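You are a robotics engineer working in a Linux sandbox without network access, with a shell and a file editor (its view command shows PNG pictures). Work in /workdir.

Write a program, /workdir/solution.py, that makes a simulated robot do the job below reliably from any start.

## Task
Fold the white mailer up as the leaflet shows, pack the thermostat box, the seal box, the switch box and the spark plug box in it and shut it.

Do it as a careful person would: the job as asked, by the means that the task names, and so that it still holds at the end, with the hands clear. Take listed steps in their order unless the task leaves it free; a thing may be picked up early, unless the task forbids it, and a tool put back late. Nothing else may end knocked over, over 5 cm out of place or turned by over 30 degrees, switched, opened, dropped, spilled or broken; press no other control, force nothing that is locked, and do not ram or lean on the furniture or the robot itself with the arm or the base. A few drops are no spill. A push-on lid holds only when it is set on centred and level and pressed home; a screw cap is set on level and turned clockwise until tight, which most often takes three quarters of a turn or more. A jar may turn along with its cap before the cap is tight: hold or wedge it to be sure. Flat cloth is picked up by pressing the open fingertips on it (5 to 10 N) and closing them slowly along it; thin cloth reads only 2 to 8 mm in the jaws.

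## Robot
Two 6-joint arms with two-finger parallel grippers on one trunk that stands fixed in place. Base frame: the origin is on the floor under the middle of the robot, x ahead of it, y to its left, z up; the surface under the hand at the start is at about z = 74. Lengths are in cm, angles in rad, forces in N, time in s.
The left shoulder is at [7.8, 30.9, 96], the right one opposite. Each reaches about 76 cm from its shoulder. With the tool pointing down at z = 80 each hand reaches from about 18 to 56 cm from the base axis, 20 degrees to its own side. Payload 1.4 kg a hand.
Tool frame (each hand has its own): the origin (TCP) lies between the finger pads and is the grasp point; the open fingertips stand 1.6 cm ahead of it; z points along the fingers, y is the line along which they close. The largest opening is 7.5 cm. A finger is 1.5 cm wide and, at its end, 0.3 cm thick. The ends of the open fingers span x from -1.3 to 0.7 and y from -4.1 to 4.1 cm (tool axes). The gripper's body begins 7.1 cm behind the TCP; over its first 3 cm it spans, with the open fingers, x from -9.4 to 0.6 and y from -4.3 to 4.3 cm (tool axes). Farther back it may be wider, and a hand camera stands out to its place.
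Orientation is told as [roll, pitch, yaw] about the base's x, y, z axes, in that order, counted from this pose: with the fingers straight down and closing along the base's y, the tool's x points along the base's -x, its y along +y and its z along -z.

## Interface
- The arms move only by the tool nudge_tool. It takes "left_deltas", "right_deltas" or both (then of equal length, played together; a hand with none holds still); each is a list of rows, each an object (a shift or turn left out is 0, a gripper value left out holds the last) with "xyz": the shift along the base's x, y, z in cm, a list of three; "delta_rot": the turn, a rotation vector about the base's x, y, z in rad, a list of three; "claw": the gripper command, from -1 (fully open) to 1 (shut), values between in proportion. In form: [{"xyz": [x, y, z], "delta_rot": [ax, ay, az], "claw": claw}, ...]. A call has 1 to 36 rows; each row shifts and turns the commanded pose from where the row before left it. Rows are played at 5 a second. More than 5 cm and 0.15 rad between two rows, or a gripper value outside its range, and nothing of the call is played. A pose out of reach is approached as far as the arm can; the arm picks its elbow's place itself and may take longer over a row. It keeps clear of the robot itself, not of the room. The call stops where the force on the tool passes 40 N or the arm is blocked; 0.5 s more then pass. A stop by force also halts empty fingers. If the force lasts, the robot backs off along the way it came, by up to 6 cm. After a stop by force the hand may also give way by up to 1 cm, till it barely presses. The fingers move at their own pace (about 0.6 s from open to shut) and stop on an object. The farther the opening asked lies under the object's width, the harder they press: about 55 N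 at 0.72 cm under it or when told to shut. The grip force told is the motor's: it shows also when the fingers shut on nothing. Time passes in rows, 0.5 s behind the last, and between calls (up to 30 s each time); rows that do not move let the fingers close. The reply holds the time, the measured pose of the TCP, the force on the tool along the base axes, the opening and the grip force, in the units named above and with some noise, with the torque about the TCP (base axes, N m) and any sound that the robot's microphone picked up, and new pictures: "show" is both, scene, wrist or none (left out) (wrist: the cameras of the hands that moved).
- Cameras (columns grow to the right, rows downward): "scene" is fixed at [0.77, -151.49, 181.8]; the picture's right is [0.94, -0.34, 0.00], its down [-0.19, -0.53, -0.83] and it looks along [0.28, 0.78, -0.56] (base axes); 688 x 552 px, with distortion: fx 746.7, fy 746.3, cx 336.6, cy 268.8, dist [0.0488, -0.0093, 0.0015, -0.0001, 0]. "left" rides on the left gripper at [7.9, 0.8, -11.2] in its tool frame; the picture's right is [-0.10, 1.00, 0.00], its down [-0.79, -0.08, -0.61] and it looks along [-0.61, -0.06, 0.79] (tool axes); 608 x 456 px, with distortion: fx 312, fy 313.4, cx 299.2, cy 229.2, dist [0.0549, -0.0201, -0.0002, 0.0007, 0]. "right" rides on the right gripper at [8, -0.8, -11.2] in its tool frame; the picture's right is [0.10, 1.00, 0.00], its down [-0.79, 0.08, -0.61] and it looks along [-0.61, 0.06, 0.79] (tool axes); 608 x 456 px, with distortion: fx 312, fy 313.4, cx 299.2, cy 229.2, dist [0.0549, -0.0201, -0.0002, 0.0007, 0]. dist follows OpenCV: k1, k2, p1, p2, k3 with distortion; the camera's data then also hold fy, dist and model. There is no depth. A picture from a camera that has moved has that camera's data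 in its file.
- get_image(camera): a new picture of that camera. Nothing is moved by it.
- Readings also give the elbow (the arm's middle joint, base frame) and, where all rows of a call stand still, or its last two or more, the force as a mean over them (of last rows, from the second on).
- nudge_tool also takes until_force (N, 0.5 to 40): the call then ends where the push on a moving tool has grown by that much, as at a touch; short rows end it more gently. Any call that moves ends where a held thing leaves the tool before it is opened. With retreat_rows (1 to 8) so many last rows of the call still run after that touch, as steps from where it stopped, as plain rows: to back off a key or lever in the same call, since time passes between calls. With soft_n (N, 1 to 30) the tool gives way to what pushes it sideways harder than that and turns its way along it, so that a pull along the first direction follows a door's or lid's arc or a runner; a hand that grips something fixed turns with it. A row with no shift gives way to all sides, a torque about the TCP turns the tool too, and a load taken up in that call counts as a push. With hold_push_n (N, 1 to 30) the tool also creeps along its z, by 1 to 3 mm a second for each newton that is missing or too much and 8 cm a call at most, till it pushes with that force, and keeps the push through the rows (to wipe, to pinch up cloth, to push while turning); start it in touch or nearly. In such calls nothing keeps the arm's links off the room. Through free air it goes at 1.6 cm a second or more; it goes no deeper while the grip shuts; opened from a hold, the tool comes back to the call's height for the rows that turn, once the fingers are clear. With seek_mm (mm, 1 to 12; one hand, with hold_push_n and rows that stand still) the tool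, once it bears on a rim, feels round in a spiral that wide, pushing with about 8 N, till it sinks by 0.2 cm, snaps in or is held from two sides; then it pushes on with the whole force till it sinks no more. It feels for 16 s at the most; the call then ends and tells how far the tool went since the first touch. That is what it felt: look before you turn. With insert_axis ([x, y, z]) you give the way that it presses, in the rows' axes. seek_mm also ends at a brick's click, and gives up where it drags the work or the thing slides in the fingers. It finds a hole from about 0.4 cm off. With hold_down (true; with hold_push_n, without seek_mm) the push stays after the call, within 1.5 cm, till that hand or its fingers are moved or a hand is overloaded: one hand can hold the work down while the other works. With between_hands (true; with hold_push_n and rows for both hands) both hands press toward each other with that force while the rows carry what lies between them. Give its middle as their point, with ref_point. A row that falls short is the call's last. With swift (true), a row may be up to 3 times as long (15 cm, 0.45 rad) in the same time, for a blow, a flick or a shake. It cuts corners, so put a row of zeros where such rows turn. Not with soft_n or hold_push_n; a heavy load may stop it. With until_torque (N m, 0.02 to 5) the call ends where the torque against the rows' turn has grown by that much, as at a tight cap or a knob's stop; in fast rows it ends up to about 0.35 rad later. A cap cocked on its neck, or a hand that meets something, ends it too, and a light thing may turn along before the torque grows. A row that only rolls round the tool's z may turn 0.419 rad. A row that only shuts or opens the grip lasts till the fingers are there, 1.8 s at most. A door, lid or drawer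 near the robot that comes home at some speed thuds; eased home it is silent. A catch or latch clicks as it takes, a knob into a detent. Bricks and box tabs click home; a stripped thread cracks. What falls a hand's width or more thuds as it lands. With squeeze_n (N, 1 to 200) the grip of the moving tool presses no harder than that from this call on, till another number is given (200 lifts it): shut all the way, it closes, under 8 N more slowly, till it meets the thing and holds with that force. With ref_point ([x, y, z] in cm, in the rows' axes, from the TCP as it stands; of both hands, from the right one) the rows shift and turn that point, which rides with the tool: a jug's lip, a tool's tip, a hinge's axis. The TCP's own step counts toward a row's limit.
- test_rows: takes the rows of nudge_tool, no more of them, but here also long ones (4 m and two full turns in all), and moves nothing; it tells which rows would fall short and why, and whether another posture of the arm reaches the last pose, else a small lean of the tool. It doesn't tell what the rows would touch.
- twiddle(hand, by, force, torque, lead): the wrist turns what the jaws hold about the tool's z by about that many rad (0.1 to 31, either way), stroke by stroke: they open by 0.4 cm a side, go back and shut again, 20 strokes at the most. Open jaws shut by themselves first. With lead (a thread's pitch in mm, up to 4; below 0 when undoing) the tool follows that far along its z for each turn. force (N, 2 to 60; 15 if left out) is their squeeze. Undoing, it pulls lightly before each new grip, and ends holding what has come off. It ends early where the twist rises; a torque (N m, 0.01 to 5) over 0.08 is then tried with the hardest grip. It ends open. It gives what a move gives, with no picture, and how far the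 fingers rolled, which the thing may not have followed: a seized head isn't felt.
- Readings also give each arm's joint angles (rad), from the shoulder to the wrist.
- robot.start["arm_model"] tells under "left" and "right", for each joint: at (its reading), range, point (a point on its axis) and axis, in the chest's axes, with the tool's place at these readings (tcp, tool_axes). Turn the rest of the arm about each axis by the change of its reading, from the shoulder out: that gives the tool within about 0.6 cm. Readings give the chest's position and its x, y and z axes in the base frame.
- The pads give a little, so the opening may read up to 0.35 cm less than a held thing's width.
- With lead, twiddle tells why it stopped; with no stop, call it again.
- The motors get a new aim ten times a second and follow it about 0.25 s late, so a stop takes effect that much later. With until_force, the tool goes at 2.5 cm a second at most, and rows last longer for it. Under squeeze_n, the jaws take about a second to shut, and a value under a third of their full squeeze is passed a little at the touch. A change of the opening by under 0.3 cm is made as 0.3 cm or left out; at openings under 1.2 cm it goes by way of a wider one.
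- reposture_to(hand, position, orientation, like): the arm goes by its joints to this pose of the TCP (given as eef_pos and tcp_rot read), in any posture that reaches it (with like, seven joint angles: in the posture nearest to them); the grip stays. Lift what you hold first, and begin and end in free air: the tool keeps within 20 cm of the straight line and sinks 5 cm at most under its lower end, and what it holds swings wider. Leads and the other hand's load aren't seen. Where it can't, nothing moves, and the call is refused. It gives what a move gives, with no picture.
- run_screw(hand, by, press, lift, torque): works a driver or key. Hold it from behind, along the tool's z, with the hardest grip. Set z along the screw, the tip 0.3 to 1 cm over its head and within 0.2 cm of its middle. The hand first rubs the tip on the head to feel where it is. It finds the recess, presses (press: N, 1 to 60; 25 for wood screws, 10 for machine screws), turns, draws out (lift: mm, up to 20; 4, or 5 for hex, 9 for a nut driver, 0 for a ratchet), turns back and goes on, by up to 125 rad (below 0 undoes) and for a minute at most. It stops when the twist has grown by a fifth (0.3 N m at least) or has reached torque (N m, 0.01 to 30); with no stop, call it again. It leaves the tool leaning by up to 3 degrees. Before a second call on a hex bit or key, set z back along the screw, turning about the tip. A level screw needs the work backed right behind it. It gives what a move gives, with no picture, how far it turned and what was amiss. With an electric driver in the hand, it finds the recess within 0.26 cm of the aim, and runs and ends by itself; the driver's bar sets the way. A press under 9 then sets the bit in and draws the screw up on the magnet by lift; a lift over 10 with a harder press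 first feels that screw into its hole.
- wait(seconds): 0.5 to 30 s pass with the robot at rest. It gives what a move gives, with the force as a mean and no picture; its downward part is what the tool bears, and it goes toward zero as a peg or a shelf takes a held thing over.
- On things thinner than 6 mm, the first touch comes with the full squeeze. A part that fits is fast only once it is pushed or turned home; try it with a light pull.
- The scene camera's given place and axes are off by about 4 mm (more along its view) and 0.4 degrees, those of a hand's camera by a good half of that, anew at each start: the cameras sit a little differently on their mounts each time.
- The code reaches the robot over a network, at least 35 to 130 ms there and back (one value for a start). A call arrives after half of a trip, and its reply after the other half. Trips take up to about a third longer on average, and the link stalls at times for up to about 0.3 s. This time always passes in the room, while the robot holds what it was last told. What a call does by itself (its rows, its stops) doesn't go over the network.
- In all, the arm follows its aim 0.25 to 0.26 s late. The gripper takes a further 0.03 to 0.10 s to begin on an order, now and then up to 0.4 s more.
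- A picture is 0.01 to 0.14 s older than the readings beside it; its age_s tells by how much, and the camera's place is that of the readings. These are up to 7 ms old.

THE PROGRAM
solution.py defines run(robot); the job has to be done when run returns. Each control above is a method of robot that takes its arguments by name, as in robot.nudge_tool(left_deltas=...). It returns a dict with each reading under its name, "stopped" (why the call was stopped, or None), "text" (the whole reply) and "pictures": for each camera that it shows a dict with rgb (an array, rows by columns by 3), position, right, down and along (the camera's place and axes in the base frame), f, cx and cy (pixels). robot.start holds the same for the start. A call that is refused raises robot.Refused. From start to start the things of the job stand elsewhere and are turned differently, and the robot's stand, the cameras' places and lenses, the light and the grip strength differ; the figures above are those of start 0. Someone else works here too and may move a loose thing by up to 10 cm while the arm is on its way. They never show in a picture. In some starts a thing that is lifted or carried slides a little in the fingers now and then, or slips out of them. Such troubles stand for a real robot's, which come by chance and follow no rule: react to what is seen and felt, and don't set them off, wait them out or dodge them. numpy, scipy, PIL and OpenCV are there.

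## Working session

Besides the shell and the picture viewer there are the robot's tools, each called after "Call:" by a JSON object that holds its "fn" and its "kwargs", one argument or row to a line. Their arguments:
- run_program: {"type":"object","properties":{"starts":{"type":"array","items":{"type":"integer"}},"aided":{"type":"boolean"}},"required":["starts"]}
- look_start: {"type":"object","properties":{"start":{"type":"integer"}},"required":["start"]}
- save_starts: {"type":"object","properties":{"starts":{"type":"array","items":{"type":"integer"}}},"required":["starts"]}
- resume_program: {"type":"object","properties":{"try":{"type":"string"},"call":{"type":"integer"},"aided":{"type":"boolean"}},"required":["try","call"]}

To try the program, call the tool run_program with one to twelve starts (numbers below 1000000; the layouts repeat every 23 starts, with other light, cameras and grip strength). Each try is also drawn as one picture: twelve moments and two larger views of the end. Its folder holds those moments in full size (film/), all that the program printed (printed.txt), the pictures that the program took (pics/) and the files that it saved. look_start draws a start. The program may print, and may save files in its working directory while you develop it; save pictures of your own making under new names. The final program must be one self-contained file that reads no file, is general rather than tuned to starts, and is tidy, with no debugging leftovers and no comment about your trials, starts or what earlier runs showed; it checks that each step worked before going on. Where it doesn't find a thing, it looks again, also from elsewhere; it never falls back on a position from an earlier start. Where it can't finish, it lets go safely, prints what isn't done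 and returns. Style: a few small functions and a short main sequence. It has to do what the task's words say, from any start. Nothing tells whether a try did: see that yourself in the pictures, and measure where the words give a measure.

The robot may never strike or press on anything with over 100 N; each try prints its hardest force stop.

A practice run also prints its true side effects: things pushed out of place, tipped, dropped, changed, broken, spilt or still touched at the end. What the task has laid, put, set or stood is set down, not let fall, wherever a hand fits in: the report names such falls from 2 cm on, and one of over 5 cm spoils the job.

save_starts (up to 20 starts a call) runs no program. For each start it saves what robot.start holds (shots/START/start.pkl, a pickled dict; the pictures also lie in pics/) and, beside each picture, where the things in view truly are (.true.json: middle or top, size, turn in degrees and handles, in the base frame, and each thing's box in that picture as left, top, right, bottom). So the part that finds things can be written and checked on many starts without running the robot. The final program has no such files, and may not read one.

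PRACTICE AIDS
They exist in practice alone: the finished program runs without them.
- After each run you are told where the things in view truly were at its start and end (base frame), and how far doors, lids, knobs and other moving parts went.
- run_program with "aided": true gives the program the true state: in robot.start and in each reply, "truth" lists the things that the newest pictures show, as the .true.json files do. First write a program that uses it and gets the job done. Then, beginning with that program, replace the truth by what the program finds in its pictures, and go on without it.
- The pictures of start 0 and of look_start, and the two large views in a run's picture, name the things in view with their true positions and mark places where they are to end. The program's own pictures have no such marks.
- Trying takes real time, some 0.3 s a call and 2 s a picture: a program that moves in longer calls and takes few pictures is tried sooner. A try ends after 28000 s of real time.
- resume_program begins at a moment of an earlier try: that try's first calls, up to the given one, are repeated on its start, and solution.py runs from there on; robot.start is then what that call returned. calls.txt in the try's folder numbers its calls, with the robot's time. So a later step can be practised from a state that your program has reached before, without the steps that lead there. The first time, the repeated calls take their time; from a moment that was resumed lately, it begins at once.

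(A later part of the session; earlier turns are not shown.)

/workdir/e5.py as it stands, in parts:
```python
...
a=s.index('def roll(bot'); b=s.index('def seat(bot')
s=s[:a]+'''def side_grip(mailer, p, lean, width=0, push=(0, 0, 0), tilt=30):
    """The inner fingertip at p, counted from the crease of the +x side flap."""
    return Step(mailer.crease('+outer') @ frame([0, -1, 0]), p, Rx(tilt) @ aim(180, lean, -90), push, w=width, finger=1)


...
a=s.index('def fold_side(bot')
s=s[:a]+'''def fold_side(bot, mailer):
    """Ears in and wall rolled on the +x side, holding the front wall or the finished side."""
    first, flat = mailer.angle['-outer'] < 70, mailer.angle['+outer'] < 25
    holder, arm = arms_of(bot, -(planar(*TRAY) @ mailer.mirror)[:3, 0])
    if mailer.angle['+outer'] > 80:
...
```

View /tmp/a.png

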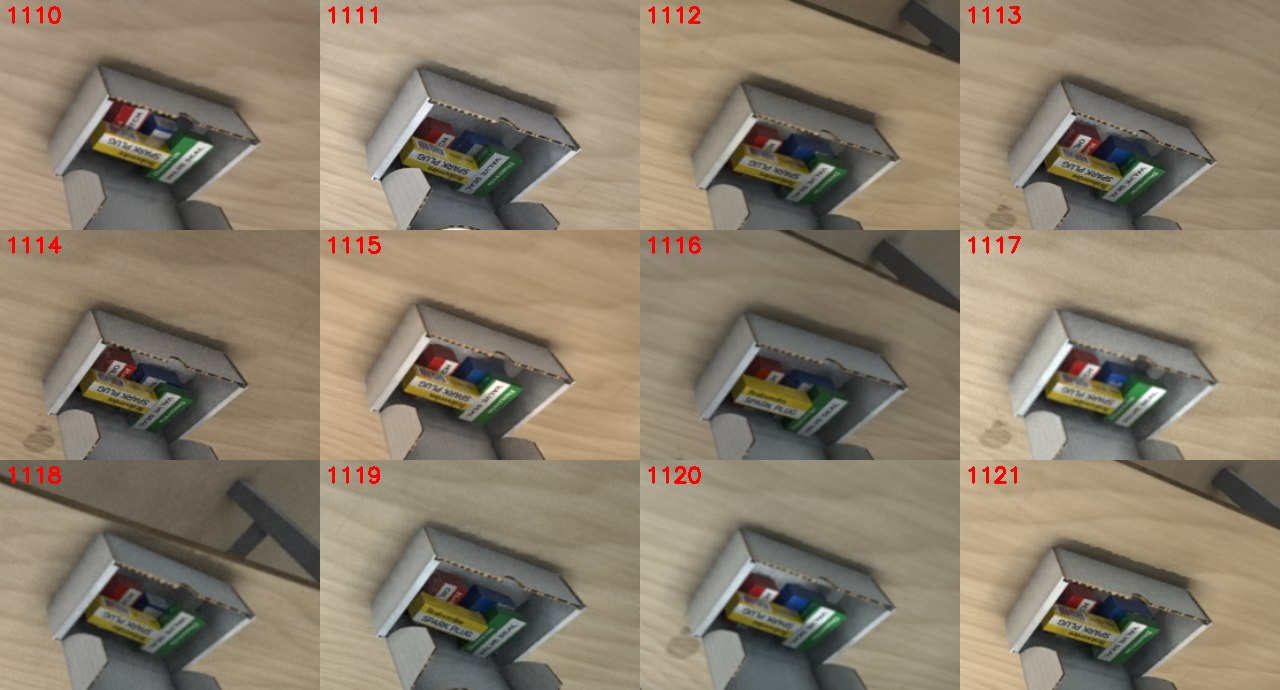

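Call:
{"fn": "run_program", "kwargs": {
  "starts": [1122,1123,1124,1125,1126,1131]
}}

```text
start 1122: the program ran to its end; ended at 882 s after 537 calls; force stops 0; side effects: none; picture: runs/084_start1122/film.png
truly, at the start (base frame, cm): white mailer middle [51.7, 19.2, 74.1], turned 152.0 degrees; thermostat box middle [47.4, 43.9, 75.3], turned 62.0 degrees; white mailer inside top [51.5, 18.9, 74.3], turned 152.0 degrees; seal box middle [61.8, 33.3, 74.9], turned 31.0 degrees; switch box middle [49.5, -20.8, 75.3], turned 24.0 degrees; spark plug box middle [56.4, -39.4, 75.1], turned 6.0 degrees; white mailer right inner wall middle [35.6, 27.6, 74.1], turned to -0.0 degrees (shut 90.0, open 0.0); white mailer right wall top middle [38.4, 26.2, 74.1], turned to -0.0 degrees (shut 90.0, open 0.0); white mailer right back ear middle [38.5, 17.2, 74.1], turned to 0.0 degrees (shut 90.0, open 0.0); white mailer right outer wall middle [41.3, 24.7, 74.1], turned to -0.0 degrees (shut 90.0, open 0.0); white mailer right lid wing middle [35.6, 9.6, 74.1], turned to 0.0 degrees (shut 90.0, open 0.0); white mailer right front ear middle [45.8, 31.2, 74.1], turned to -0.0 degrees (shut 90.0, open 0.0); white mailer back wall middle [48.0, 12.1, 74.1], turned to -0.0 degrees (shut 90.0, open 0.0); white mailer lid middle [44.3, 5.1, 74.1], turned to -0.0 degrees (shut 90.0, open 0.0); white mailer front wall middle [55.4, 26.3, 74.1], turned to 0.0 degrees (shut 90.0, open 0.0); white mailer tuck flap middle [40.8, -1.6, 74.1], turned to -0.0 degrees (shut 90.0, open 0.0)
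truly, at the end (base frame, cm): white mailer left wall top middle [41.7, 8.8, 80.0], turned to 84.1 degrees (shut 90.0, open 0.0); white mailer right wall top middle [40.4, -8.2, 80.0], turned to 81.2 degrees (shut 90.0, open 0.0); white mailer left outer wall middle [41.7, 9.1, 77.1], turned to 89.5 degrees (shut 90.0, open 0.0); white mailer left inner wall middle [41.6, 8.4, 77.2], turned to 95.2 degrees (shut 90.0, open 0.0); white mailer left lid wing middle [41.7, 7.7, 77.6], turned to 96.7 degrees (shut 90.0, open 0.0); white mailer right outer wall middle [40.4, -8.6, 77.1], turned to 89.6 degrees (shut 90.0, open 0.0); white mailer right inner wall middle [40.4, -7.8, 77.2], turned to 98.1 degrees (shut 90.0, open 0.0); white mailer right lid wing middle [40.6, -7.2, 77.6], turned to 96.0 degrees (shut 90.0, open 0.0); white mailer lid middle [41.1, 0.3, 79.7], turned to 91.3 degrees (shut 90.0, open 0.0); white mailer front wall middle [35.9, 0.7, 77.0], turned to 89.2 degrees (shut 90.0, open 0.0); white mailer tuck flap middle [36.2, 0.6, 76.9], turned to 88.2 degrees (shut 90.0, open 0.0); white mailer back wall middle [46.1, -0.1, 77.1], turned to 91.3 degrees (shut 90.0, open 0.0); nail brush middle [65.9, -35.0, 75.7], turned -85.0 degrees
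truly, parts that move: white mailer right inner wall turns from 90 (shut) to 0 (open) degrees: -0 at the start, -0 to 110.2 on the way, 98.1 at the end; white mailer right wall top turns from 90 (shut) to 0 (open) degrees: -0 at the start, -0 to 98.2 on the way, 81.2 at the end; white mailer right back ear turns from 90 (shut) to 0 (open) degrees: 0 at the start, -59.1 to 149.7 on the way, 89.5 at the end; white mailer right outer wall turns from 90 (shut) to 0 (open) degrees: -0 at the start, -0.3 to 90.2 on the way, 89.6 at the end; white mailer right lid wing turns from 90 (shut) to 0 (open) degrees: 0 at the start, 0 to 167.4 on the way, 96 at the end; white mailer right front ear turns from 90 (shut) to 0 (open) degrees: -0 at the start, -23.5 to 159 on the way, 89.4 at the end; white mailer back wall turns from 90 (shut) to 0 (open) degrees: -0 at the start, -0 to 155.1 on the way, 91.3 at the end; white mailer lid turns from 90 (shut) to 0 (open) degrees: -0 at the start, -15.2 to 91.3 on the way, 91.3 at the end

start 1123: the program ran to its end; ended at 898 s after 571 calls; force stops 0; side effects: none; picture: runs/084_start1123/film.png
truly, at the start (base frame, cm): white mailer middle [47.1, 2.7, 74.1], turned 175.0 degrees; thermostat box middle [52.4, 33.7, 75.3], turned -110.0 degrees; white mailer inside top [47.1, 2.3, 74.3], turned 175.0 degrees; seal box middle [47.1, 46.2, 74.9], turned 31.0 degrees; switch box middle [39.1, -32.7, 75.3], turned -151.0 degrees; spark plug box middle [49.4, -43.4, 75.1], turned -168.0 degrees; white mailer right lid wing middle [36.0, -12.4, 74.1], turned to 0.0 degrees (shut 90.0, open 0.0); white mailer right back ear middle [35.7, -4.3, 74.1], turned to 0.0 degrees (shut 90.0, open 0.0); white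 mailer right front ear middle [37.1, 11.5, 74.1], turned to -0.0 degrees (shut 90.0, open 0.0); white mailer lid middle [45.8, -13.2, 74.1], turned to -0.0 degrees (shut 90.0, open 0.0); white mailer right wall top middle [32.2, 4.0, 74.1], turned to -0.0 degrees (shut 90.0, open 0.0); white mailer right inner wall middle [29.1, 4.2, 74.1], turned to -0.0 degrees (shut 90.0, open 0.0); white mailer right outer wall middle [35.4, 3.7, 74.1], turned to -0.0 degrees (shut 90.0, open 0.0); white mailer tuck flap middle [45.1, -20.7, 74.1], turned to -0.0 degrees (shut 90.0, open 0.0); white mailer back wall middle [46.4, -5.4, 74.1], turned to -0.0 degrees (shut 90.0, open 0.0); white mailer front wall middle [47.8, 10.7, 74.1], turned to 0.0 degrees (shut 90.0, open 0.0)
truly, at the end (base frame, cm): white mailer left wall top middle [40.5, 9.0, 80.0], turned to 82.4 degrees (shut 90.0, open 0.0); white mailer right wall top middle [39.7, -8.0, 80.0], turned to 80.3 degrees (shut 90.0, open 0.0); white mailer left outer wall middle [40.5, 9.4, 77.1], turned to 89.6 degrees (shut 90.0, open 0.0); white mailer left lid wing middle [40.6, 8.0, 77.6], turned to 94.7 degrees (shut 90.0, open 0.0); white mailer left inner wall middle [40.5, 8.6, 77.2], turned to 96.8 degrees (shut 90.0, open 0.0); white mailer right outer wall middle [39.6, -8.3, 77.1], turned to 89.6 degrees (shut 90.0, open 0.0); white mailer right inner wall middle [39.7, -7.6, 77.2], turned to 98.9 degrees (shut 90.0, open 0.0); white mailer right lid wing middle [39.8, -6.9, 77.6], turned to 96.8 degrees (shut 90.0, open 0.0); white mailer lid middle [40.1, 0.5, 79.7], turned to 91.2 degrees (shut 90.0, open 0.0); white mailer front wall middle [34.9, 0.8, 77.0], turned to 89.3 degrees (shut 90.0, open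 0.0); white mailer tuck flap middle [35.2, 0.8, 77.0], turned to 88.3 degrees (shut 90.0, open 0.0); white mailer back wall middle [45.2, 0.3, 77.1], turned to 91.2 degrees (shut 90.0, open 0.0); nail brush middle [60.9, -40.0, 75.7], turned -85.0 degrees
truly, parts that move: white mailer right lid wing turns from 90 (shut) to 0 (open) degrees: 0 at the start, -1.3 to 168.5 on the way, 96.8 at the end; white mailer right back ear turns from 90 (shut) to 0 (open) degrees: 0 at the start, -56.9 to 161 on the way, 89.5 at the end; white mailer right front ear turns from 90 (shut) to 0 (open) degrees: -0 at the start, -11.5 to 153.9 on the way, 89.4 at the end; white mailer lid turns from 90 (shut) to 0 (open) degrees: -0 at the start, -13.9 to 91.3 on the way, 91.2 at the end; white mailer right wall top turns from 90 (shut) to 0 (open) degrees: -0 at the start, -0 to 98.3 on the way, 80.3 at the end; white mailer right inner wall turns from 90 (shut) to 0 (open) degrees: -0 at the start, -0 to 107.8 on the way, 98.9 at the end; white mailer right outer wall turns from 90 (shut) to 0 (open) degrees: -0 at the start, -0 to 90.4 on the way, 89.6 at the end; white mailer tuck flap turns from 90 (shut) to 0 (open) degrees: -0 at the start, -0 to 134.3 on the way, 88.3 at the end

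start 1124: the program ran to its end; ended at 976 s after 600 calls; force stops 0; side effects: none; picture: runs/084_start1124/film.png
truly, at the start (base frame, cm): white mailer middle [48.7, -6.7, 74.1], turned 163.0 degrees; thermostat box middle [41.6, 21.1, 75.3], turned -135.0 degrees; white mailer inside top [48.5, -7.1, 74.3], turned 163.0 degrees; seal box middle [45.3, 33.2, 74.9], turned 42.0 degrees; switch box middle [48.3, -41.3, 75.3], turned 33.0 degrees; spark plug box middle [60.1, -34.3, 75.1], turned -162.0 degrees; white mailer right inner wall middle [31.3, -1.5, 74.1], turned to -0.0 degrees (shut 90.0, open 0.0); white mailer right wall top middle [34.3, -2.4, 74.1], turned to -0.0 degrees (shut 90.0, open 0.0); white mailer right outer wall middle [37.4, -3.3, 74.1], turned to -0.0 degrees (shut 90.0, open 0.0); white mailer right front ear middle [40.6, 3.9, 74.1], turned to -0.0 degrees (shut 90.0, open 0.0); white mailer right lid wing middle [34.7, -19.2, 74.1], turned to 0.0 degrees (shut 90.0, open 0.0); white mailer right back ear middle [36.1, -11.2, 74.1], turned to 0.0 degrees (shut 90.0, open 0.0); white mailer lid middle [44.1, -22.0, 74.1], turned to -0.0 degrees (shut 90.0, open 0.0); white mailer back wall middle [46.3, -14.4, 74.1], turned to -0.0 degrees (shut 90.0, open 0.0); white mailer front wall middle [51.0, 1.0, 74.1], turned to 0.0 degrees (shut 90.0, open 0.0); white mailer tuck flap middle [41.9, -29.2, 74.1], turned to -0.0 degrees (shut 90.0, open 0.0)
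truly, at the end (base frame, cm): white mailer right wall top middle [39.2, -9.2, 80.0], turned to 81.7 degrees (shut 90.0, open 0.0); white mailer left wall top middle [41.5, 7.6, 80.0], turned to 85.8 degrees (shut 90.0, open 0.0); white mailer right outer wall middle [39.1, -9.6, 77.1], turned to 89.6 degrees (shut 90.0, open 0.0); white mailer right inner wall middle [39.2, -8.9, 77.2], turned to 97.5 degrees (shut 90.0, open 0.0); white mailer right lid wing middle [39.4, -8.2, 77.6], turned to 95.3 degrees (shut 90.0, open 0.0); white mailer left outer wall middle [41.5, 8.0, 77.1], turned to 89.5 degrees (shut 90.0, open 0.0); white mailer left lid wing middle [41.4, 6.6, 77.6], turned to 95.4 degrees (shut 90.0, open 0.0); white mailer left inner wall middle [41.4, 7.3, 77.2], turned to 93.4 degrees (shut 90.0, open 0.0); white mailer lid middle [40.4, -0.8, 79.7], turned to 91.5 degrees (shut 90.0, open 0.0); white mailer front wall middle [35.2, -0.1, 77.0], turned to 89.2 degrees (shut 90.0, open 0.0); white mailer tuck flap middle [35.5, -0.1, 76.9], turned to 88.1 degrees (shut 90.0, open 0.0); white mailer back wall middle [45.4, -1.5, 77.1], turned to 91.2 degrees (shut 90.0, open 0.0)
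truly, parts that move: white mailer right inner wall turns from 90 (shut) to 0 (open) degrees: -0 at the start, -0 to 110.7 on the way, 97.5 at the end; white mailer right wall top turns from 90 (shut) to 0 (open) degrees: -0 at the start, -0 to 98.2 on the way, 81.7 at the end; white mailer right outer wall turns from 90 (shut) to 0 (open) degrees: -0 at the start, -0 to 90 on the way, 89.6 at the end; white mailer right front ear turns from 90 (shut) to 0 (open) degrees: -0 at the start, -18 to 158.2 on the way, 89.4 at the end; white mailer right lid wing turns from 90 (shut) to 0 (open) degrees: 0 at the start, 0 to 166.1 on the way, 95.3 at the end; white mailer right back ear turns from 90 (shut) to 0 (open) degrees: 0 at the start, -61.4 to 150.8 on the way, 89.5 at the end; white mailer lid turns from 90 (shut) to 0 (open) degrees: -0 at the start, -14.5 to 91.5 on the way, 91.5 at the end; white mailer back wall turns from 90 (shut) to 0 (open) degrees: -0 at the start, -0 to 155.8 on the way, 91.2 at the end

start 1125: the program ran to its end; ended at 898 s after 560 calls; force stops 0; side effects: none; picture: runs/084_start1125/film.png
truly, at the start (base frame, cm): white mailer middle [47.0, -11.5, 74.1], turned -29.0 degrees; thermostat box middle [54.9, 25.3, 75.3], turned 149.0 degrees; white mailer inside top [47.2, -11.2, 74.3], turned -29.0 degrees; seal box middle [60.2, 34.2, 74.9], turned -171.0 degrees; switch box middle [36.5, -43.7, 75.3], turned -131.0 degrees; spark plug box middle [50.4, -34.9, 75.1], turned -115.0 degrees; white mailer left inner wall middle [31.2, -2.8, 74.1], turned to -0.0 degrees (shut 90.0, open 0.0); white mailer left back ear middle [41.5, 0.6, 74.1], turned to 0.0 degrees (shut 90.0, open 0.0); white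 mailer left front ear middle [33.8, -13.3, 74.1], turned to -0.0 degrees (shut 90.0, open 0.0); white mailer left lid wing middle [46.2, 7.2, 74.1], turned to 0.0 degrees (shut 90.0, open 0.0); white mailer left wall top middle [33.9, -4.3, 74.1], turned to -0.0 degrees (shut 90.0, open 0.0); white mailer front wall middle [43.2, -18.6, 74.1], turned to 0.0 degrees (shut 90.0, open 0.0); white mailer left outer wall middle [36.8, -5.9, 74.1], turned to -0.0 degrees (shut 90.0, open 0.0); white mailer right front ear middle [52.6, -23.7, 74.1], turned to -0.0 degrees (shut 90.0, open 0.0); white mailer back wall middle [50.9, -4.5, 74.1], turned to -0.0 degrees (shut 90.0, open 0.0); white mailer lid middle [54.7, 2.4, 74.1], turned to -0.0 degrees (shut 90.0, open 0.0)
truly, at the end (base frame, cm): white mailer left wall top middle [40.7, 10.6, 80.0], turned to 82.2 degrees (shut 90.0, open 0.0); white mailer left outer wall middle [40.7, 11.0, 77.1], turned to 89.6 degrees (shut 90.0, open 0.0); white mailer right wall top middle [41.2, -6.4, 80.0], turned to 81.4 degrees (shut 90.0, open 0.0); white mailer left lid wing middle [40.8, 9.7, 77.6], turned to 92.4 degrees (shut 90.0, open 0.0); white mailer left inner wall middle [40.7, 10.3, 77.2], turned to 97.1 degrees (shut 90.0, open 0.0); white mailer right outer wall middle [41.2, -6.7, 77.1], turned to 89.6 degrees (shut 90.0, open 0.0); white mailer right inner wall middle [41.2, -6.0, 77.2], turned to 97.8 degrees (shut 90.0, open 0.0); white mailer right lid wing middle [41.3, -5.3, 77.6], turned to 96.0 degrees (shut 90.0, open 0.0); white mailer lid middle [41.0, 2.1, 79.7], turned to 91.5 degrees (shut 90.0, open 0.0); white mailer front wall middle [35.8, 2.0, 77.0], turned to 89.2 degrees (shut 90.0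, open 0.0); white mailer tuck flap middle [36.1, 2.0, 76.9], turned to 88.1 degrees (shut 90.0, open 0.0); white mailer back wall middle [46.0, 2.3, 77.1], turned to 91.2 degrees (shut 90.0, open 0.0); nail brush middle [60.9, -40.0, 75.7], turned -85.0 degrees
truly, parts that move: white mailer left inner wall turns from 90 (shut) to 0 (open) degrees: -0 at the start, -0 to 110.4 on the way, 97.1 at the end; white mailer left back ear turns from 90 (shut) to 0 (open) degrees: 0 at the start, -54.8 to 153.5 on the way, 89.5 at the end; white mailer left front ear turns from 90 (shut) to 0 (open) degrees: -0 at the start, -13 to 159.4 on the way, 89.4 at the end; white mailer left lid wing turns from 90 (shut) to 0 (open) degrees: 0 at the start, -0.6 to 160.1 on the way, 92.4 at the end; white mailer left wall top turns from 90 (shut) to 0 (open) degrees: -0 at the start, -0 to 98.1 on the way, 82.2 at the end; white mailer front wall turns from 90 (shut) to 0 (open) degrees: 0 at the start, 0 to 141.1 on the way, 89.2 at the end; white mailer left outer wall turns from 90 (shut) to 0 (open) degrees: -0 at the start, -0 to 90 on the way, 89.6 at the end; white mailer right front ear turns from 90 (shut) to 0 (open) degrees: -0 at the start, -13 to 154.4 on the way, 89.4 at the end

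start 1126: the program ran to its end; ended at 926 s after 586 calls; force stops 0; side effects: none; picture: runs/084_start1126/film.png
truly, at the start (base frame, cm): white mailer middle [42.4, 10.5, 74.1], turned 141.0 degrees; thermostat box middle [53.8, 26.8, 75.3], turned 74.0 degrees; white mailer inside top [42.2, 10.2, 74.3], turned 141.0 degrees; seal box middle [44.3, 39.5, 74.9], turned -109.0 degrees; switch box middle [25.2, -36.2, 75.3], turned 12.0 degrees; spark plug box middle [42.8, -41.9, 75.1], turned 103.0 degrees; white mailer right back ear middle [29.1, 11.2, 74.1], turned to 0.0 degrees (shut 90.0, open 0.0); white mailer right outer wall middle [33.4, 18.0, 74.1], turned to -0.0 degrees (shut 90.0, open 0.0); white mailer right wall top middle [30.9, 20.0, 74.1], turned to -0.0 degrees (shut 90.0, open 0.0); white mailer right lid wing middle [24.7, 4.4, 74.1], turned to 0.0 degrees (shut 90.0, open 0.0); white mailer back wall middle [37.3, 4.3, 74.1], turned to -0.0 degrees (shut 90.0, open 0.0); white mailer tuck flap middle [27.6, -7.6, 74.1], turned to -0.0 degrees (shut 90.0, open 0.0); white mailer right inner wall middle [28.4, 22.0, 74.1], turned to -0.0 degrees (shut 90.0, open 0.0); white mailer lid middle [32.3, -1.8, 74.1], turned to -0.0 degrees (shut 90.0, open 0.0); white mailer right front ear middle [39.2, 23.4, 74.1], turned to -0.0 degrees (shut 90.0, open 0.0); white mailer left lid wing middle [39.9, -8.1, 74.1], turned to 0.0 degrees (shut 90.0, open 0.0)
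truly, at the end (base frame, cm): white mailer left wall top middle [40.6, 9.3, 80.0], turned to 81.8 degrees (shut 90.0, open 0.0); white mailer right wall top middle [40.6, -7.7, 80.0], turned to 80.8 degrees (shut 90.0, open 0.0); white mailer left outer wall middle [40.6, 9.7, 77.1], turned to 89.6 degrees (shut 90.0, open 0.0); white mailer left inner wall middle [40.6, 9.0, 77.2], turned to 97.4 degrees (shut 90.0, open 0.0); white mailer right outer wall middle [40.6, -8.0, 77.1], turned to 89.6 degrees (shut 90.0, open 0.0); white mailer left lid wing middle [40.8, 8.3, 77.6], turned to 95.1 degrees (shut 90.0, open 0.0); white mailer right inner wall middle [40.6, -7.3, 77.2], turned to 98.4 degrees (shut 90.0, open 0.0); white mailer right lid wing middle [40.7, -6.8, 77.6], turned to 93.6 degrees (shut 90.0, open 0.0); nail brush middle [49.4, -30.6, 75.7], turned -91.0 degrees; white mailer lid middle [40.6, 0.8, 79.7], turned to 91.5 degrees (shut 90.0, open 0.0); white mailer front wall middle [35.4, 0.8, 77.0], turned to 89.3 degrees (shut 90.0, open 0.0); white mailer tuck flap middle [35.7, 0.8, 76.9], turned to 88.0 degrees (shut 90.0, open 0.0); white mailer back wall middle [45.7, 0.8, 77.1], turned to 91.2 degrees (shut 90.0, open 0.0); sponge middle [60.9, 41.0, 75.6]
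truly, parts that move: white mailer right back ear turns from 90 (shut) to 0 (open) degrees: 0 at the start, -53 to 150.1 on the way, 89.5 at the end; white mailer right outer wall turns from 90 (shut) to 0 (open) degrees: -0 at the start, -0 to 90 on the way, 89.6 at the end; white mailer right wall top turns from 90 (shut) to 0 (open) degrees: -0 at the start, -0 to 98.2 on the way, 80.8 at the end; white mailer right lid wing turns from 90 (shut) to 0 (open) degrees: 0 at the start, 0 to 170.3 on the way, 93.6 at the end; white mailer back wall turns from 90 (shut) to 0 (open) degrees: -0 at the start, -0.1 to 153.3 on the way, 91.2 at the end; white mailer tuck flap turns from 90 (shut) to 0 (open) degrees: -0 at the start, -0 to 116.5 on the way, 88 at the end; white mailer right inner wall turns from 90 (shut) to 0 (open) degrees: -0 at the start, -0 to 110.4 on the way, 98.4 at the end; white mailer lid turns from 90 (shut) to 0 (open) degrees: -0 at the start, -12.5 to 91.5 on the way, 91.5 at the end

start 1131: the program ran to its end; ended at 925 s after 569 calls; force stops 0; side effects: none; picture: runs/084_start1131/film.png
truly, at the start (base frame, cm): white mailer middle [46.0, -11.7, 74.1], turned -146.0 degrees; thermostat box middle [40.1, 29.8, 75.3], turned 40.0 degrees; white mailer inside top [46.2, -12.0, 74.3], turned -146.0 degrees; seal box middle [36.1, 10.7, 74.9], turned -91.0 degrees; switch box middle [37.8, -31.7, 75.3], turned 127.0 degrees; spark plug box middle [30.8, -39.3, 75.1], turned -169.0 degrees; white mailer right inner wall middle [31.0, -21.9, 74.1], turned to -0.0 degrees (shut 90.0, open 0.0); white mailer right wall top middle [33.6, -20.1, 74.1], turned to -0.0 degrees (shut 90.0, open 0.0); white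 mailer right outer wall middle [36.3, -18.3, 74.1], turned to -0.0 degrees (shut 90.0, open 0.0); white mailer right back ear middle [41.6, -24.2, 74.1], turned to 0.0 degrees (shut 90.0, open 0.0); white mailer right front ear middle [32.7, -11.2, 74.1], turned to -0.0 degrees (shut 90.0, open 0.0); white mailer right lid wing middle [46.9, -30.4, 74.1], turned to 0.0 degrees (shut 90.0, open 0.0); white mailer back wall middle [50.5, -18.3, 74.1], turned to -0.0 degrees (shut 90.0, open 0.0); white mailer front wall middle [41.5, -5.0, 74.1], turned to 0.0 degrees (shut 90.0, open 0.0); white mailer lid middle [55.0, -24.9, 74.1], turned to -0.0 degrees (shut 90.0, open 0.0); white mailer left front ear middle [50.4, 0.9, 74.1], turned to -0.0 degrees (shut 90.0, open 0.0)
truly, at the end (base frame, cm): white mailer left wall top middle [41.0, 9.0, 80.0], turned to 84.0 degrees (shut 90.0, open 0.0); white mailer right wall top middle [40.4, -8.1, 80.0], turned to 83.7 degrees (shut 90.0, open 0.0); white mailer left outer wall middle [41.0, 9.3, 77.1], turned to 89.5 degrees (shut 90.0, open 0.0); white mailer left inner wall middle [41.0, 8.6, 77.2], turned to 95.3 degrees (shut 90.0, open 0.0); white mailer left lid wing middle [41.0, 7.9, 77.6], turned to 96.8 degrees (shut 90.0, open 0.0); white mailer right outer wall middle [40.4, -8.4, 77.1], turned to 89.5 degrees (shut 90.0, open 0.0); white mailer right inner wall middle [40.4, -7.7, 77.2], turned to 95.5 degrees (shut 90.0, open 0.0); white mailer right lid wing middle [40.5, -7.0, 77.6], turned to 96.8 degrees (shut 90.0, open 0.0); white mailer lid middle [40.7, 0.5, 79.7], turned to 91.5 degrees (shut 90.0, open 0.0); white mailer front wall middle [35.5, 0.6, 77.0], turned to 89.3 degrees (shut 90.0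, open 0.0); white mailer tuck flap middle [35.8, 0.6, 76.9], turned to 88.1 degrees (shut 90.0, open 0.0); white mailer back wall middle [45.8, 0.3, 77.1], turned to 91.2 degrees (shut 90.0, open 0.0); nail brush middle [55.9, -45.0, 75.7], turned -85.0 degrees; sponge middle [65.9, 31.0, 75.6]
truly, parts that move: white mailer right inner wall turns from 90 (shut) to 0 (open) degrees: -0 at the start, -0 to 110.8 on the way, 95.5 at the end; white mailer right wall top turns from 90 (shut) to 0 (open) degrees: -0 at the start, -0 to 98.2 on the way, 83.7 at the end; white mailer right outer wall turns from 90 (shut) to 0 (open) degrees: -0 at the start, -0 to 90.3 on the way, 89.5 at the end; white mailer right back ear turns from 90 (shut) to 0 (open) degrees: 0 at the start, -62.7 to 152.1 on the way, 89.5 at the end; white mailer right front ear turns from 90 (shut) to 0 (open) degrees: -0 at the start, -17 to 155.9 on the way, 89.4 at the end; white mailer right lid wing turns from 90 (shut) to 0 (open) degrees: 0 at the start, -0.6 to 170.7 on the way, 96.8 at the end; white mailer back wall turns from 90 (shut) to 0 (open) degrees: -0 at the start, -0.1 to 156.3 on the way, 91.2 at the end; white mailer front wall turns from 90 (shut) to 0 (open) degrees: 0 at the start, -0.1 to 142.5 on the way, 89.3 at the end
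```

```bash
cd /workdir && wc -c runs/084_start*/printed.txt | tail -1; for d in runs/084_start*; do echo "$d: $(grep reposture $d/calls.txt | awk '{printf "%s(%ds) ",$1,$2}') of $(wc -l < $d/calls.txt)"; done
cat > both.py <<'E'
import cv2,glob,sys,os,numpy as np
ims=[]
for d in sorted(sum([glob.glob('runs/%s_start*'%r) for r in sys.argv[1:]],[])):
    fs=sorted(glob.glob(d+'/pics/*_right.png'),key=lambda f:int(os.path.basename(f).split('_')[0]))
    for f in fs[-2:]:
        im=cv2.imread(f)[30:230,330:608].copy()
        cv2.putText(im,d.split('start')[1],(5,22),0,.7,(0,0,255),2);ims.append(im)
ims+=[ims[0]*0]*(-len(ims)%4)
cv2.imwrite('/tmp/a.png',np.vstack([np.hstack(ims[i:i+4]) for i in range(0,len(ims),4)]))
E
python3 both.py 084
```

```text
0 total
runs/084_start1122: 533(877s) 534(878s)  of 537
runs/084_start1123:  of 571
runs/084_start1124:  of 600
runs/084_start1125: 556(894s) 557(894s)  of 560
runs/084_start1126: 582(921s) 583(921s)  of 586
runs/084_start1131: 565(920s) 566(921s)  of 569
```

View /tmp/a.png

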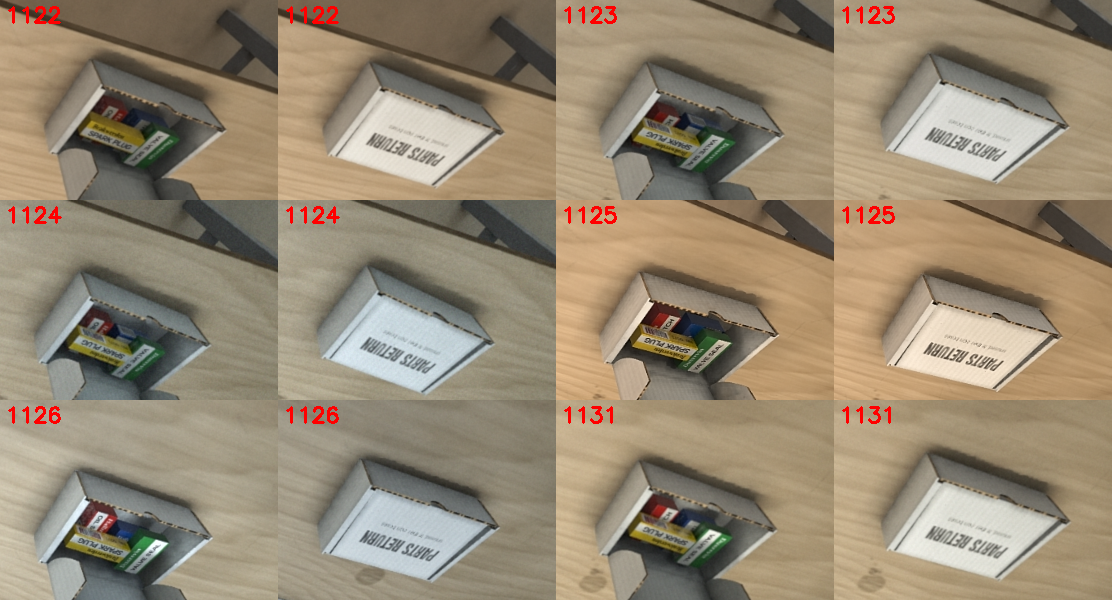

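```bash
cd /workdir && for x in 082_start1110:403 082_start1111:588 082_start1114:214 082_start1115:275 082_start1115:438 083_start1116:461 083_start1119:543; do r=${x%:*}; n=${x#*:}; echo "$x $(sed -n "$((n-16)),$((n))p" runs/$r/calls.txt | awk 'NR>1{printf "%s%s(%.1f) ",$1,substr($4,1,1),$2-p}{p=$2}')"; done
python3 - <<'E'
import cv2,glob,os,numpy as np
ims=[]
for r,n in [('082_start1110',403),('082_start1111',588),('082_start1114',214),('082_start1115',275),('082_start1115',438),('083_start1116',461),('083_start1119',543)]:
    run='runs/'+r
    ns=[int(l.split()[0]) for l in open(run+'/calls.txt') if 'get_image' in l]
    files=sorted(f for f in glob.glob(run+'/pics/*.png') if not f.endswith('scene.png') and not os.path.basename(f).startswith('000'))[-len(ns):]
    k=max(i for i,m in enumerate(ns) if m<n)
    for i in (k,k+1):
        im=cv2.resize(cv2.imread(files[i])[:380],None,fx=.5,fy=.5,interpolation=cv2.INTER_AREA);cv2.putText(im,'%s %d %s'%(r[-4:],ns[i],files[i][-9:-4]),(5,180),0,.55,(0,255,255),2);ims.append(im)
ims+=[ims[0]*0]*(-len(ims)%4)
cv2.imwrite('/tmp/a.png',np.vstack([np.hstack(ims[i:i+4]) for i in range(0,len(ims),4)]))
E
```

```text
082_start1110:403 388g(0.1) 389g(0.1) 390n(2.5) 391g(0.1) 392g(0.0) 393n(3.2) 394g(0.0) 395n(2.5) 396n(2.4) 397n(1.1) 398n(1.8) 399n(1.1) 400n(1.1) 401n(3.0) 402n(0.7) 403r(0.8) 
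082_start1111:588 573n(1.9) 574n(1.0) 575n(1.4) 576n(1.8) 577n(1.2) 578n(1.5) 579n(1.8) 580n(1.5) 581n(1.9) 582n(1.5) 583n(1.0) 584n(1.3) 585n(3.0) 586n(0.8) 587n(2.9) 588r(0.8) 
082_start1114:214 199n(2.2) 200n(2.0) 201g(0.1) 202n(2.0) 203n(1.1) 204n(1.2) 205n(1.2) 206n(1.2) 207n(2.2) 208n(1.6) 209n(4.0) 210n(1.3) 211n(1.2) 212n(3.0) 213n(0.8) 214r(0.8) 
082_start1115:275 260n(1.2) 261g(0.1) 262n(1.8) 263n(2.6) 264n(1.9) 265n(2.8) 266n(2.8) 267n(2.5) 268n(1.6) 269n(0.8) 270n(1.1) 271n(3.1) 272n(0.8) 273n(1.1) 274n(3.0) 275r(0.7) 
082_start1115:438 423n(2.1) 424g(0.0) 425g(0.1) 426n(2.6) 427g(0.1) 428g(0.0) 429n(3.7) 430g(0.0) 431n(2.5) 432n(2.8) 433n(1.1) 434n(2.3) 435n(0.8) 436n(2.8) 437n(0.7) 438r(0.8) 
083_start1116:461 446g(0.2) 447n(1.8) 448g(0.2) 449g(0.1) 450n(3.4) 451g(0.1) 452g(0.1) 453n(5.5) 454g(0.1) 455n(2.6) 456n(3.1) 457n(0.9) 458n(0.8) 459n(3.1) 460n(0.8) 461r(0.8) 
083_start1119:543 528n(0.9) 529n(1.6) 530n(1.0) 531n(1.4) 532n(1.3) 533n(1.4) 534n(1.5) 535n(1.4) 536n(1.4) 537n(1.4) 538n(0.9) 539n(1.2) 540n(2.9) 541n(0.8) 542n(2.8) 543r(0.7) 
```

View /tmp/a.png

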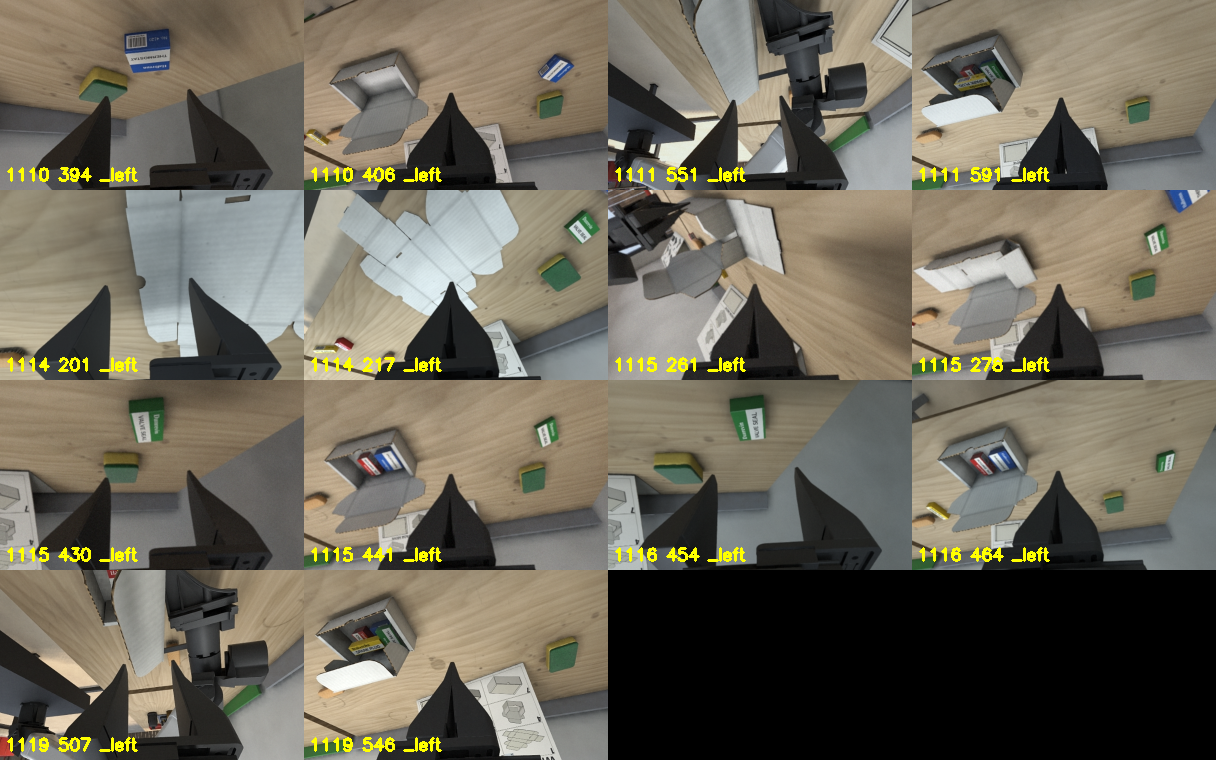

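```bash
cd /workdir && cmp solution.py bak/solution_082.py && cat > solution.py <<'E'
def run(robot):
    s = robot.start
    print(s['stopped'], [l for l in s['text'].split('\n') if l.startswith(('left_ft_f', 'right_ft_f', 'left_open', 'stop', 'heard'))], file=open('log.txt', 'a'))
E
```

```text
(no output)
```

Call:
{"fn": "resume_program", "kwargs": {
  "try": "082_start1114",
  "call": 209
}}

```text
start 1114: the program ran to its end; ended at 305 s after 0 calls; force stops 1, the hardest at 40 N; side effects: parcel front is still touched; picture: runs/085_start1114/film.png
truly, at the start (base frame, cm): white mailer middle [42.2, -2.6, 74.1], turned -86.0 degrees; thermostat box middle [49.8, 17.7, 75.3], turned 45.0 degrees; white mailer inside top [42.6, -2.6, 74.3], turned -86.0 degrees; seal box middle [53.3, 30.8, 74.9], turned -37.0 degrees; switch box middle [35.6, -35.3, 75.3], turned 53.0 degrees; spark plug box middle [32.7, -54.9, 75.1], turned -136.0 degrees; white mailer right front ear middle [35.0, -13.8, 74.1], turned to -0.0 degrees (shut 90.0, open 0.0); white mailer right wall top middle [43.1, -17.5, 74.1], turned to -0.0 degrees (shut 90.0, open 0.0); white mailer right inner wall middle [43.3, -20.7, 74.1], turned to -0.0 degrees (shut 90.0, open 0.0); white mailer right outer wall middle [42.9, -14.3, 74.1], turned to -0.0 degrees (shut 90.0, open 0.0); white mailer front wall middle [34.2, -3.1, 74.1], turned to 0.0 degrees (shut 90.0, open 0.0); white mailer right back ear middle [50.8, -12.8, 74.1], turned to 0.0 degrees (shut 90.0, open 0.0); white mailer back wall middle [50.2, -2.1, 74.1], turned to -0.0 degrees (shut 90.0, open 0.0); white mailer right lid wing middle [58.7, -11.3, 74.1], turned to 0.0 degrees (shut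 90.0, open 0.0); white mailer left front ear middle [33.6, 7.6, 74.1], turned to -0.0 degrees (shut 90.0, open 0.0); white mailer left outer wall middle [41.4, 9.1, 74.1], turned to -0.0 degrees (shut 90.0, open 0.0)
truly, at the end (base frame, cm): white mailer middle [39.9, 3.9, 74.1], turned -5.0 degrees; thermostat box middle [53.2, 46.8, 75.3], turned 21.0 degrees; white mailer inside top [40.0, 4.3, 74.3], turned -5.0 degrees; seal box middle [57.9, 39.1, 74.9], turned 10.0 degrees; switch box middle [36.8, -45.3, 75.3], turned -26.0 degrees; spark plug box middle [32.7, -54.9, 75.1], turned -136.0 degrees; white mailer front wall middle [39.2, -3.3, 76.1], turned to 44.0 degrees (shut 90.0, open 0.0); white mailer left front ear middle [28.6, -2.2, 76.1], turned to 0.1 degrees (shut 90.0, open 0.0); white mailer left outer wall middle [28.2, 5.0, 74.2], turned to 0.1 degrees (shut 90.0, open 0.0); white mailer right front ear middle [49.9, -4.2, 76.1], turned to 0.1 degrees (shut 90.0, open 0.0); white mailer left wall top middle [25.0, 5.3, 74.2], turned to 0.1 degrees (shut 90.0, open 0.0); white mailer back wall middle [40.7, 11.9, 74.2], turned to 0.0 degrees (shut 90.0, open 0.0); white mailer right outer wall middle [51.6, 2.8, 74.2], turned to 0.6 degrees (shut 90.0, open 0.0); white mailer left back ear middle [30.0, 12.8, 74.2], turned to 0.0 degrees (shut 90.0, open 0.0); white mailer left inner wall middle [21.9, 5.6, 74.2], turned to -0.0 degrees (shut 90.0, open 0.0); white mailer right wall top middle [54.8, 2.5, 74.2], turned to -0.0 degrees (shut 90.0, open 0.0)
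truly, parts that move: white mailer right front ear turns from 90 (shut) to 0 (open) degrees: -0 at the start, -0 to 0.1 on the way, 0.1 at the end; white mailer right wall top turns from 90 (shut) to 0 (open) degrees: -0 at the start, -0 to -0 on the way, -0 at the end; white mailer right inner wall turns from 90 (shut) to 0 (open) degrees: -0 at the start, -0 to -0 on the way, 0 at the end; white mailer right outer wall turns from 90 (shut) to 0 (open) degrees: -0 at the start, -0 to 0.6 on the way, 0.6 at the end; white mailer front wall turns from 90 (shut) to 0 (open) degrees: 0 at the start, 0 to 44 on the way, 44 at the end; white mailer right back ear turns from 90 (shut) to 0 (open) degrees: 0 at the start, 0 to 0.1 on the way, 0.1 at the end; white mailer back wall turns from 90 (shut) to 0 (open) degrees: -0 at the start, -0 to -0 on the way, 0 at the end; white mailer right lid wing turns from 90 (shut) to 0 (open) degrees: 0 at the start, 0 to 0.1 on the way, 0.1 at the end
```

Call:
{"fn": "resume_program", "kwargs": {
  "try": "082_start1115",
  "call": 434
}}

```text
start 1115: the program ran to its end; ended at 701 s after 0 calls; force stops 1, the hardest at 40 N; side effects: none; picture: runs/086_start1115/film.png
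truly, at the start (base frame, cm): white mailer middle [48.6, -0.5, 74.1], turned 107.0 degrees; thermostat box middle [29.9, 34.8, 75.3], turned 179.0 degrees; white mailer inside top [48.3, -0.6, 74.3], turned 107.0 degrees; seal box middle [44.3, 32.7, 74.9], turned -87.0 degrees; switch box middle [51.6, -46.1, 75.3], turned -164.0 degrees; spark plug box middle [32.8, -33.3, 75.1], turned -158.0 degrees; white mailer left lid wing middle [36.3, -14.6, 74.1], turned to 0.0 degrees (shut 90.0, open 0.0); white mailer right lid wing middle [30.5, 4.2, 74.1], turned to 0.0 degrees (shut 90.0, open 0.0); white mailer right back ear middle [37.9, 7.5, 74.1], turned to 0.0 degrees (shut 90.0, open 0.0); white mailer left back ear middle [44.3, -13.1, 74.1], turned to 0.0 degrees (shut 90.0, open 0.0); white mailer lid middle [33.4, -5.2, 74.1], turned to -0.0 degrees (shut 90.0, open 0.0); white mailer tuck flap middle [26.2, -7.4, 74.1], turned to -0.0 degrees (shut 90.0, open 0.0); white mailer right inner wall middle [43.3, 16.9, 74.1], turned to -0.0 degrees (shut 90.0, open 0.0); white mailer right wall top middle [44.2, 13.9, 74.1], turned to -0.0 degrees (shut 90.0, open 0.0); white mailer right outer wall middle [45.2, 10.8, 74.1], turned to -0.0 degrees (shut 90.0, open 0.0); white mailer back wall middle [40.9, -2.8, 74.1], turned to -0.0 degrees (shut 90.0, open 0.0)
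truly, at the end (base frame, cm): white mailer middle [39.7, 0.2, 74.1], turned -91.0 degrees; thermostat box middle [40.8, 3.4, 75.6], turned 178.0 degrees; white mailer inside top [40.1, 0.2, 74.3], turned -91.0 degrees; seal box middle [46.3, 43.4, 74.9], turned 18.0 degrees; switch box middle [40.8, -2.6, 75.6], turned 180.0 degrees; spark plug box middle [58.5, -20.9, 75.1], turned -171.0 degrees; sponge middle [60.9, 41.0, 75.6]; white mailer right lid wing middle [44.4, -9.7, 85.0], turned to 0.2 degrees (shut 90.0, open 0.0); white mailer right wall top middle [39.5, -8.3, 80.0], turned to 80.6 degrees (shut 90.0, open 0.0); white mailer tuck flap middle [43.9, 0.1, 92.4], turned to 13.8 degrees (shut 90.0, open 0.0); white mailer right outer wall middle [39.5, -8.6, 77.1], turned to 89.6 degrees (shut 90.0, open 0.0); white mailer right inner wall middle [39.5, -7.9, 77.2], turned to 98.6 degrees (shut 90.0, open 0.0); white mailer right front ear middle [36.6, -8.2, 76.9], turned to 89.4 degrees (shut 90.0, open 0.0); white mailer right back ear middle [42.4, -8.3, 76.9], turned to 89.5 degrees (shut 90.0, open 0.0); white mailer left lid wing middle [44.9, 9.9, 85.0], turned to 1.3 degrees (shut 90.0, open 0.0); nail brush middle [48.3, -31.3, 75.7], turned -84.0 degrees
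truly, parts that move: white mailer left lid wing turns from 90 (shut) to 0 (open) degrees: 0 at the start, 0 to 2.9 on the way, 1.3 at the end; white mailer right lid wing turns from 90 (shut) to 0 (open) degrees: 0 at the start, 0 to 1.9 on the way, 0.2 at the end; white mailer right back ear turns from 90 (shut) to 0 (open) degrees: 0 at the start, -58.7 to 148.9 on the way, 89.5 at the end; white mailer left back ear turns from 90 (shut) to 0 (open) degrees: 0 at the start, -58.7 to 143.7 on the way, 89.4 at the end; white mailer lid turns from 90 (shut) to 0 (open) degrees: -0 at the start, -13.8 to 1.5 on the way, 1 at the end; white mailer tuck flap turns from 90 (shut) to 0 (open) degrees: -0 at the start, -0 to 44.3 on the way, 13.8 at the end; white mailer right inner wall turns from 90 (shut) to 0 (open) degrees: -0 at the start, -0 to 111 on the way, 98.6 at the end; white mailer right wall top turns from 90 (shut) to 0 (open) degrees: -0 at the start, -0 to 98.1 on the way, 80.6 at the end
```

Call:
{"fn": "resume_program", "kwargs": {
  "try": "082_start1110",
  "call": 398
}}

```text
start 1110: the program ran to its end; ended at 623 s after 0 calls; force stops 0; side effects: none; picture: runs/087_start1110/film.png
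truly, at the start (base frame, cm): white mailer middle [44.2, 12.3, 74.1], turned 103.0 degrees; thermostat box middle [52.3, 45.9, 75.3], turned -41.0 degrees; white mailer inside top [43.8, 12.2, 74.3], turned 103.0 degrees; seal box middle [30.9, 45.4, 74.9], turned -75.0 degrees; switch box middle [42.6, -14.4, 75.3], turned -168.0 degrees; spark plug box middle [44.7, -37.8, 75.1], turned 114.0 degrees; white mailer right lid wing middle [26.4, 18.2, 74.1], turned to 0.0 degrees (shut 90.0, open 0.0); white mailer right back ear middle [34.0, 21.0, 74.1], turned to 0.0 degrees (shut 90.0, open 0.0); white mailer lid middle [28.7, 8.7, 74.1], turned to -0.0 degrees (shut 90.0, open 0.0); white mailer back wall middle [36.3, 10.5, 74.1], turned to -0.0 degrees (shut 90.0, open 0.0); white mailer tuck flap middle [21.4, 6.9, 74.1], turned to -0.0 degrees (shut 90.0, open 0.0); white mailer right outer wall middle [41.5, 23.8, 74.1], turned to -0.0 degrees (shut 90.0, open 0.0); white mailer right wall top middle [40.7, 26.9, 74.1], turned to -0.0 degrees (shut 90.0, open 0.0); white mailer right inner wall middle [40.0, 30.0, 74.1], turned to -0.0 degrees (shut 90.0, open 0.0); white mailer left lid wing middle [30.9, -0.9, 74.1], turned to 0.0 degrees (shut 90.0, open 0.0); nail brush middle [55.9, -30.0, 75.7], turned -85.0 degrees
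truly, at the end (base frame, cm): white mailer middle [39.9, -0.1, 74.1], turned -90.0 degrees; thermostat box middle [51.5, 45.6, 75.3], turned -39.0 degrees; white mailer inside top [40.3, -0.1, 74.3], turned -90.0 degrees; seal box middle [30.9, 45.4, 74.9], turned -75.0 degrees; switch box middle [52.4, -47.3, 75.3], turned 160.0 degrees; spark plug box middle [56.5, -41.2, 75.1], turned 168.0 degrees; sponge middle [65.9, 46.0, 75.6]; white mailer right lid wing middle [45.1, -10.0, 85.0], turned to 0.2 degrees (shut 90.0, open 0.0); white mailer right wall top middle [39.8, -8.6, 80.0], turned to 80.8 degrees (shut 90.0, open 0.0); white mailer tuck flap middle [44.5, -0.2, 92.4], turned to 17.2 degrees (shut 90.0, open 0.0); white mailer right outer wall middle [39.8, -9.0, 77.1], turned to 89.6 degrees (shut 90.0, open 0.0); white mailer right front ear middle [36.9, -8.6, 76.9], turned to 89.4 degrees (shut 90.0, open 0.0); white mailer right inner wall middle [39.8, -8.3, 77.2], turned to 98.4 degrees (shut 90.0, open 0.0); white mailer right back ear middle [42.7, -8.7, 76.9], turned to 89.4 degrees (shut 90.0, open 0.0); white mailer lid middle [45.1, -0.2, 84.9], turned to 0.1 degrees (shut 90.0, open 0.0); nail brush middle [55.9, -30.0, 75.7], turned -85.0 degrees
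truly, parts that move: white mailer right lid wing turns from 90 (shut) to 0 (open) degrees: 0 at the start, 0 to 2.4 on the way, 0.2 at the end; white mailer right back ear turns from 90 (shut) to 0 (open) degrees: 0 at the start, -60.2 to 149.6 on the way, 89.4 at the end; white mailer lid turns from 90 (shut) to 0 (open) degrees: -0 at the start, -15.3 to 1.5 on the way, 0.1 at the end; white mailer back wall turns from 90 (shut) to 0 (open) degrees: -0 at the start, -0 to 155.5 on the way, 89.4 at the end; white mailer tuck flap turns from 90 (shut) to 0 (open) degrees: -0 at the start, -0 to 42.4 on the way, 17.2 at the end; white mailer right outer wall turns from 90 (shut) to 0 (open) degrees: -0 at the start, -0 to 89.9 on the way, 89.6 at the end; white mailer right wall top turns from 90 (shut) to 0 (open) degrees: -0 at the start, -0 to 98.2 on the way, 80.8 at the end; white mailer right inner wall turns from 90 (shut) to 0 (open) degrees: -0 at the start, -0 to 108.3 on the way, 98.4 at the end
```

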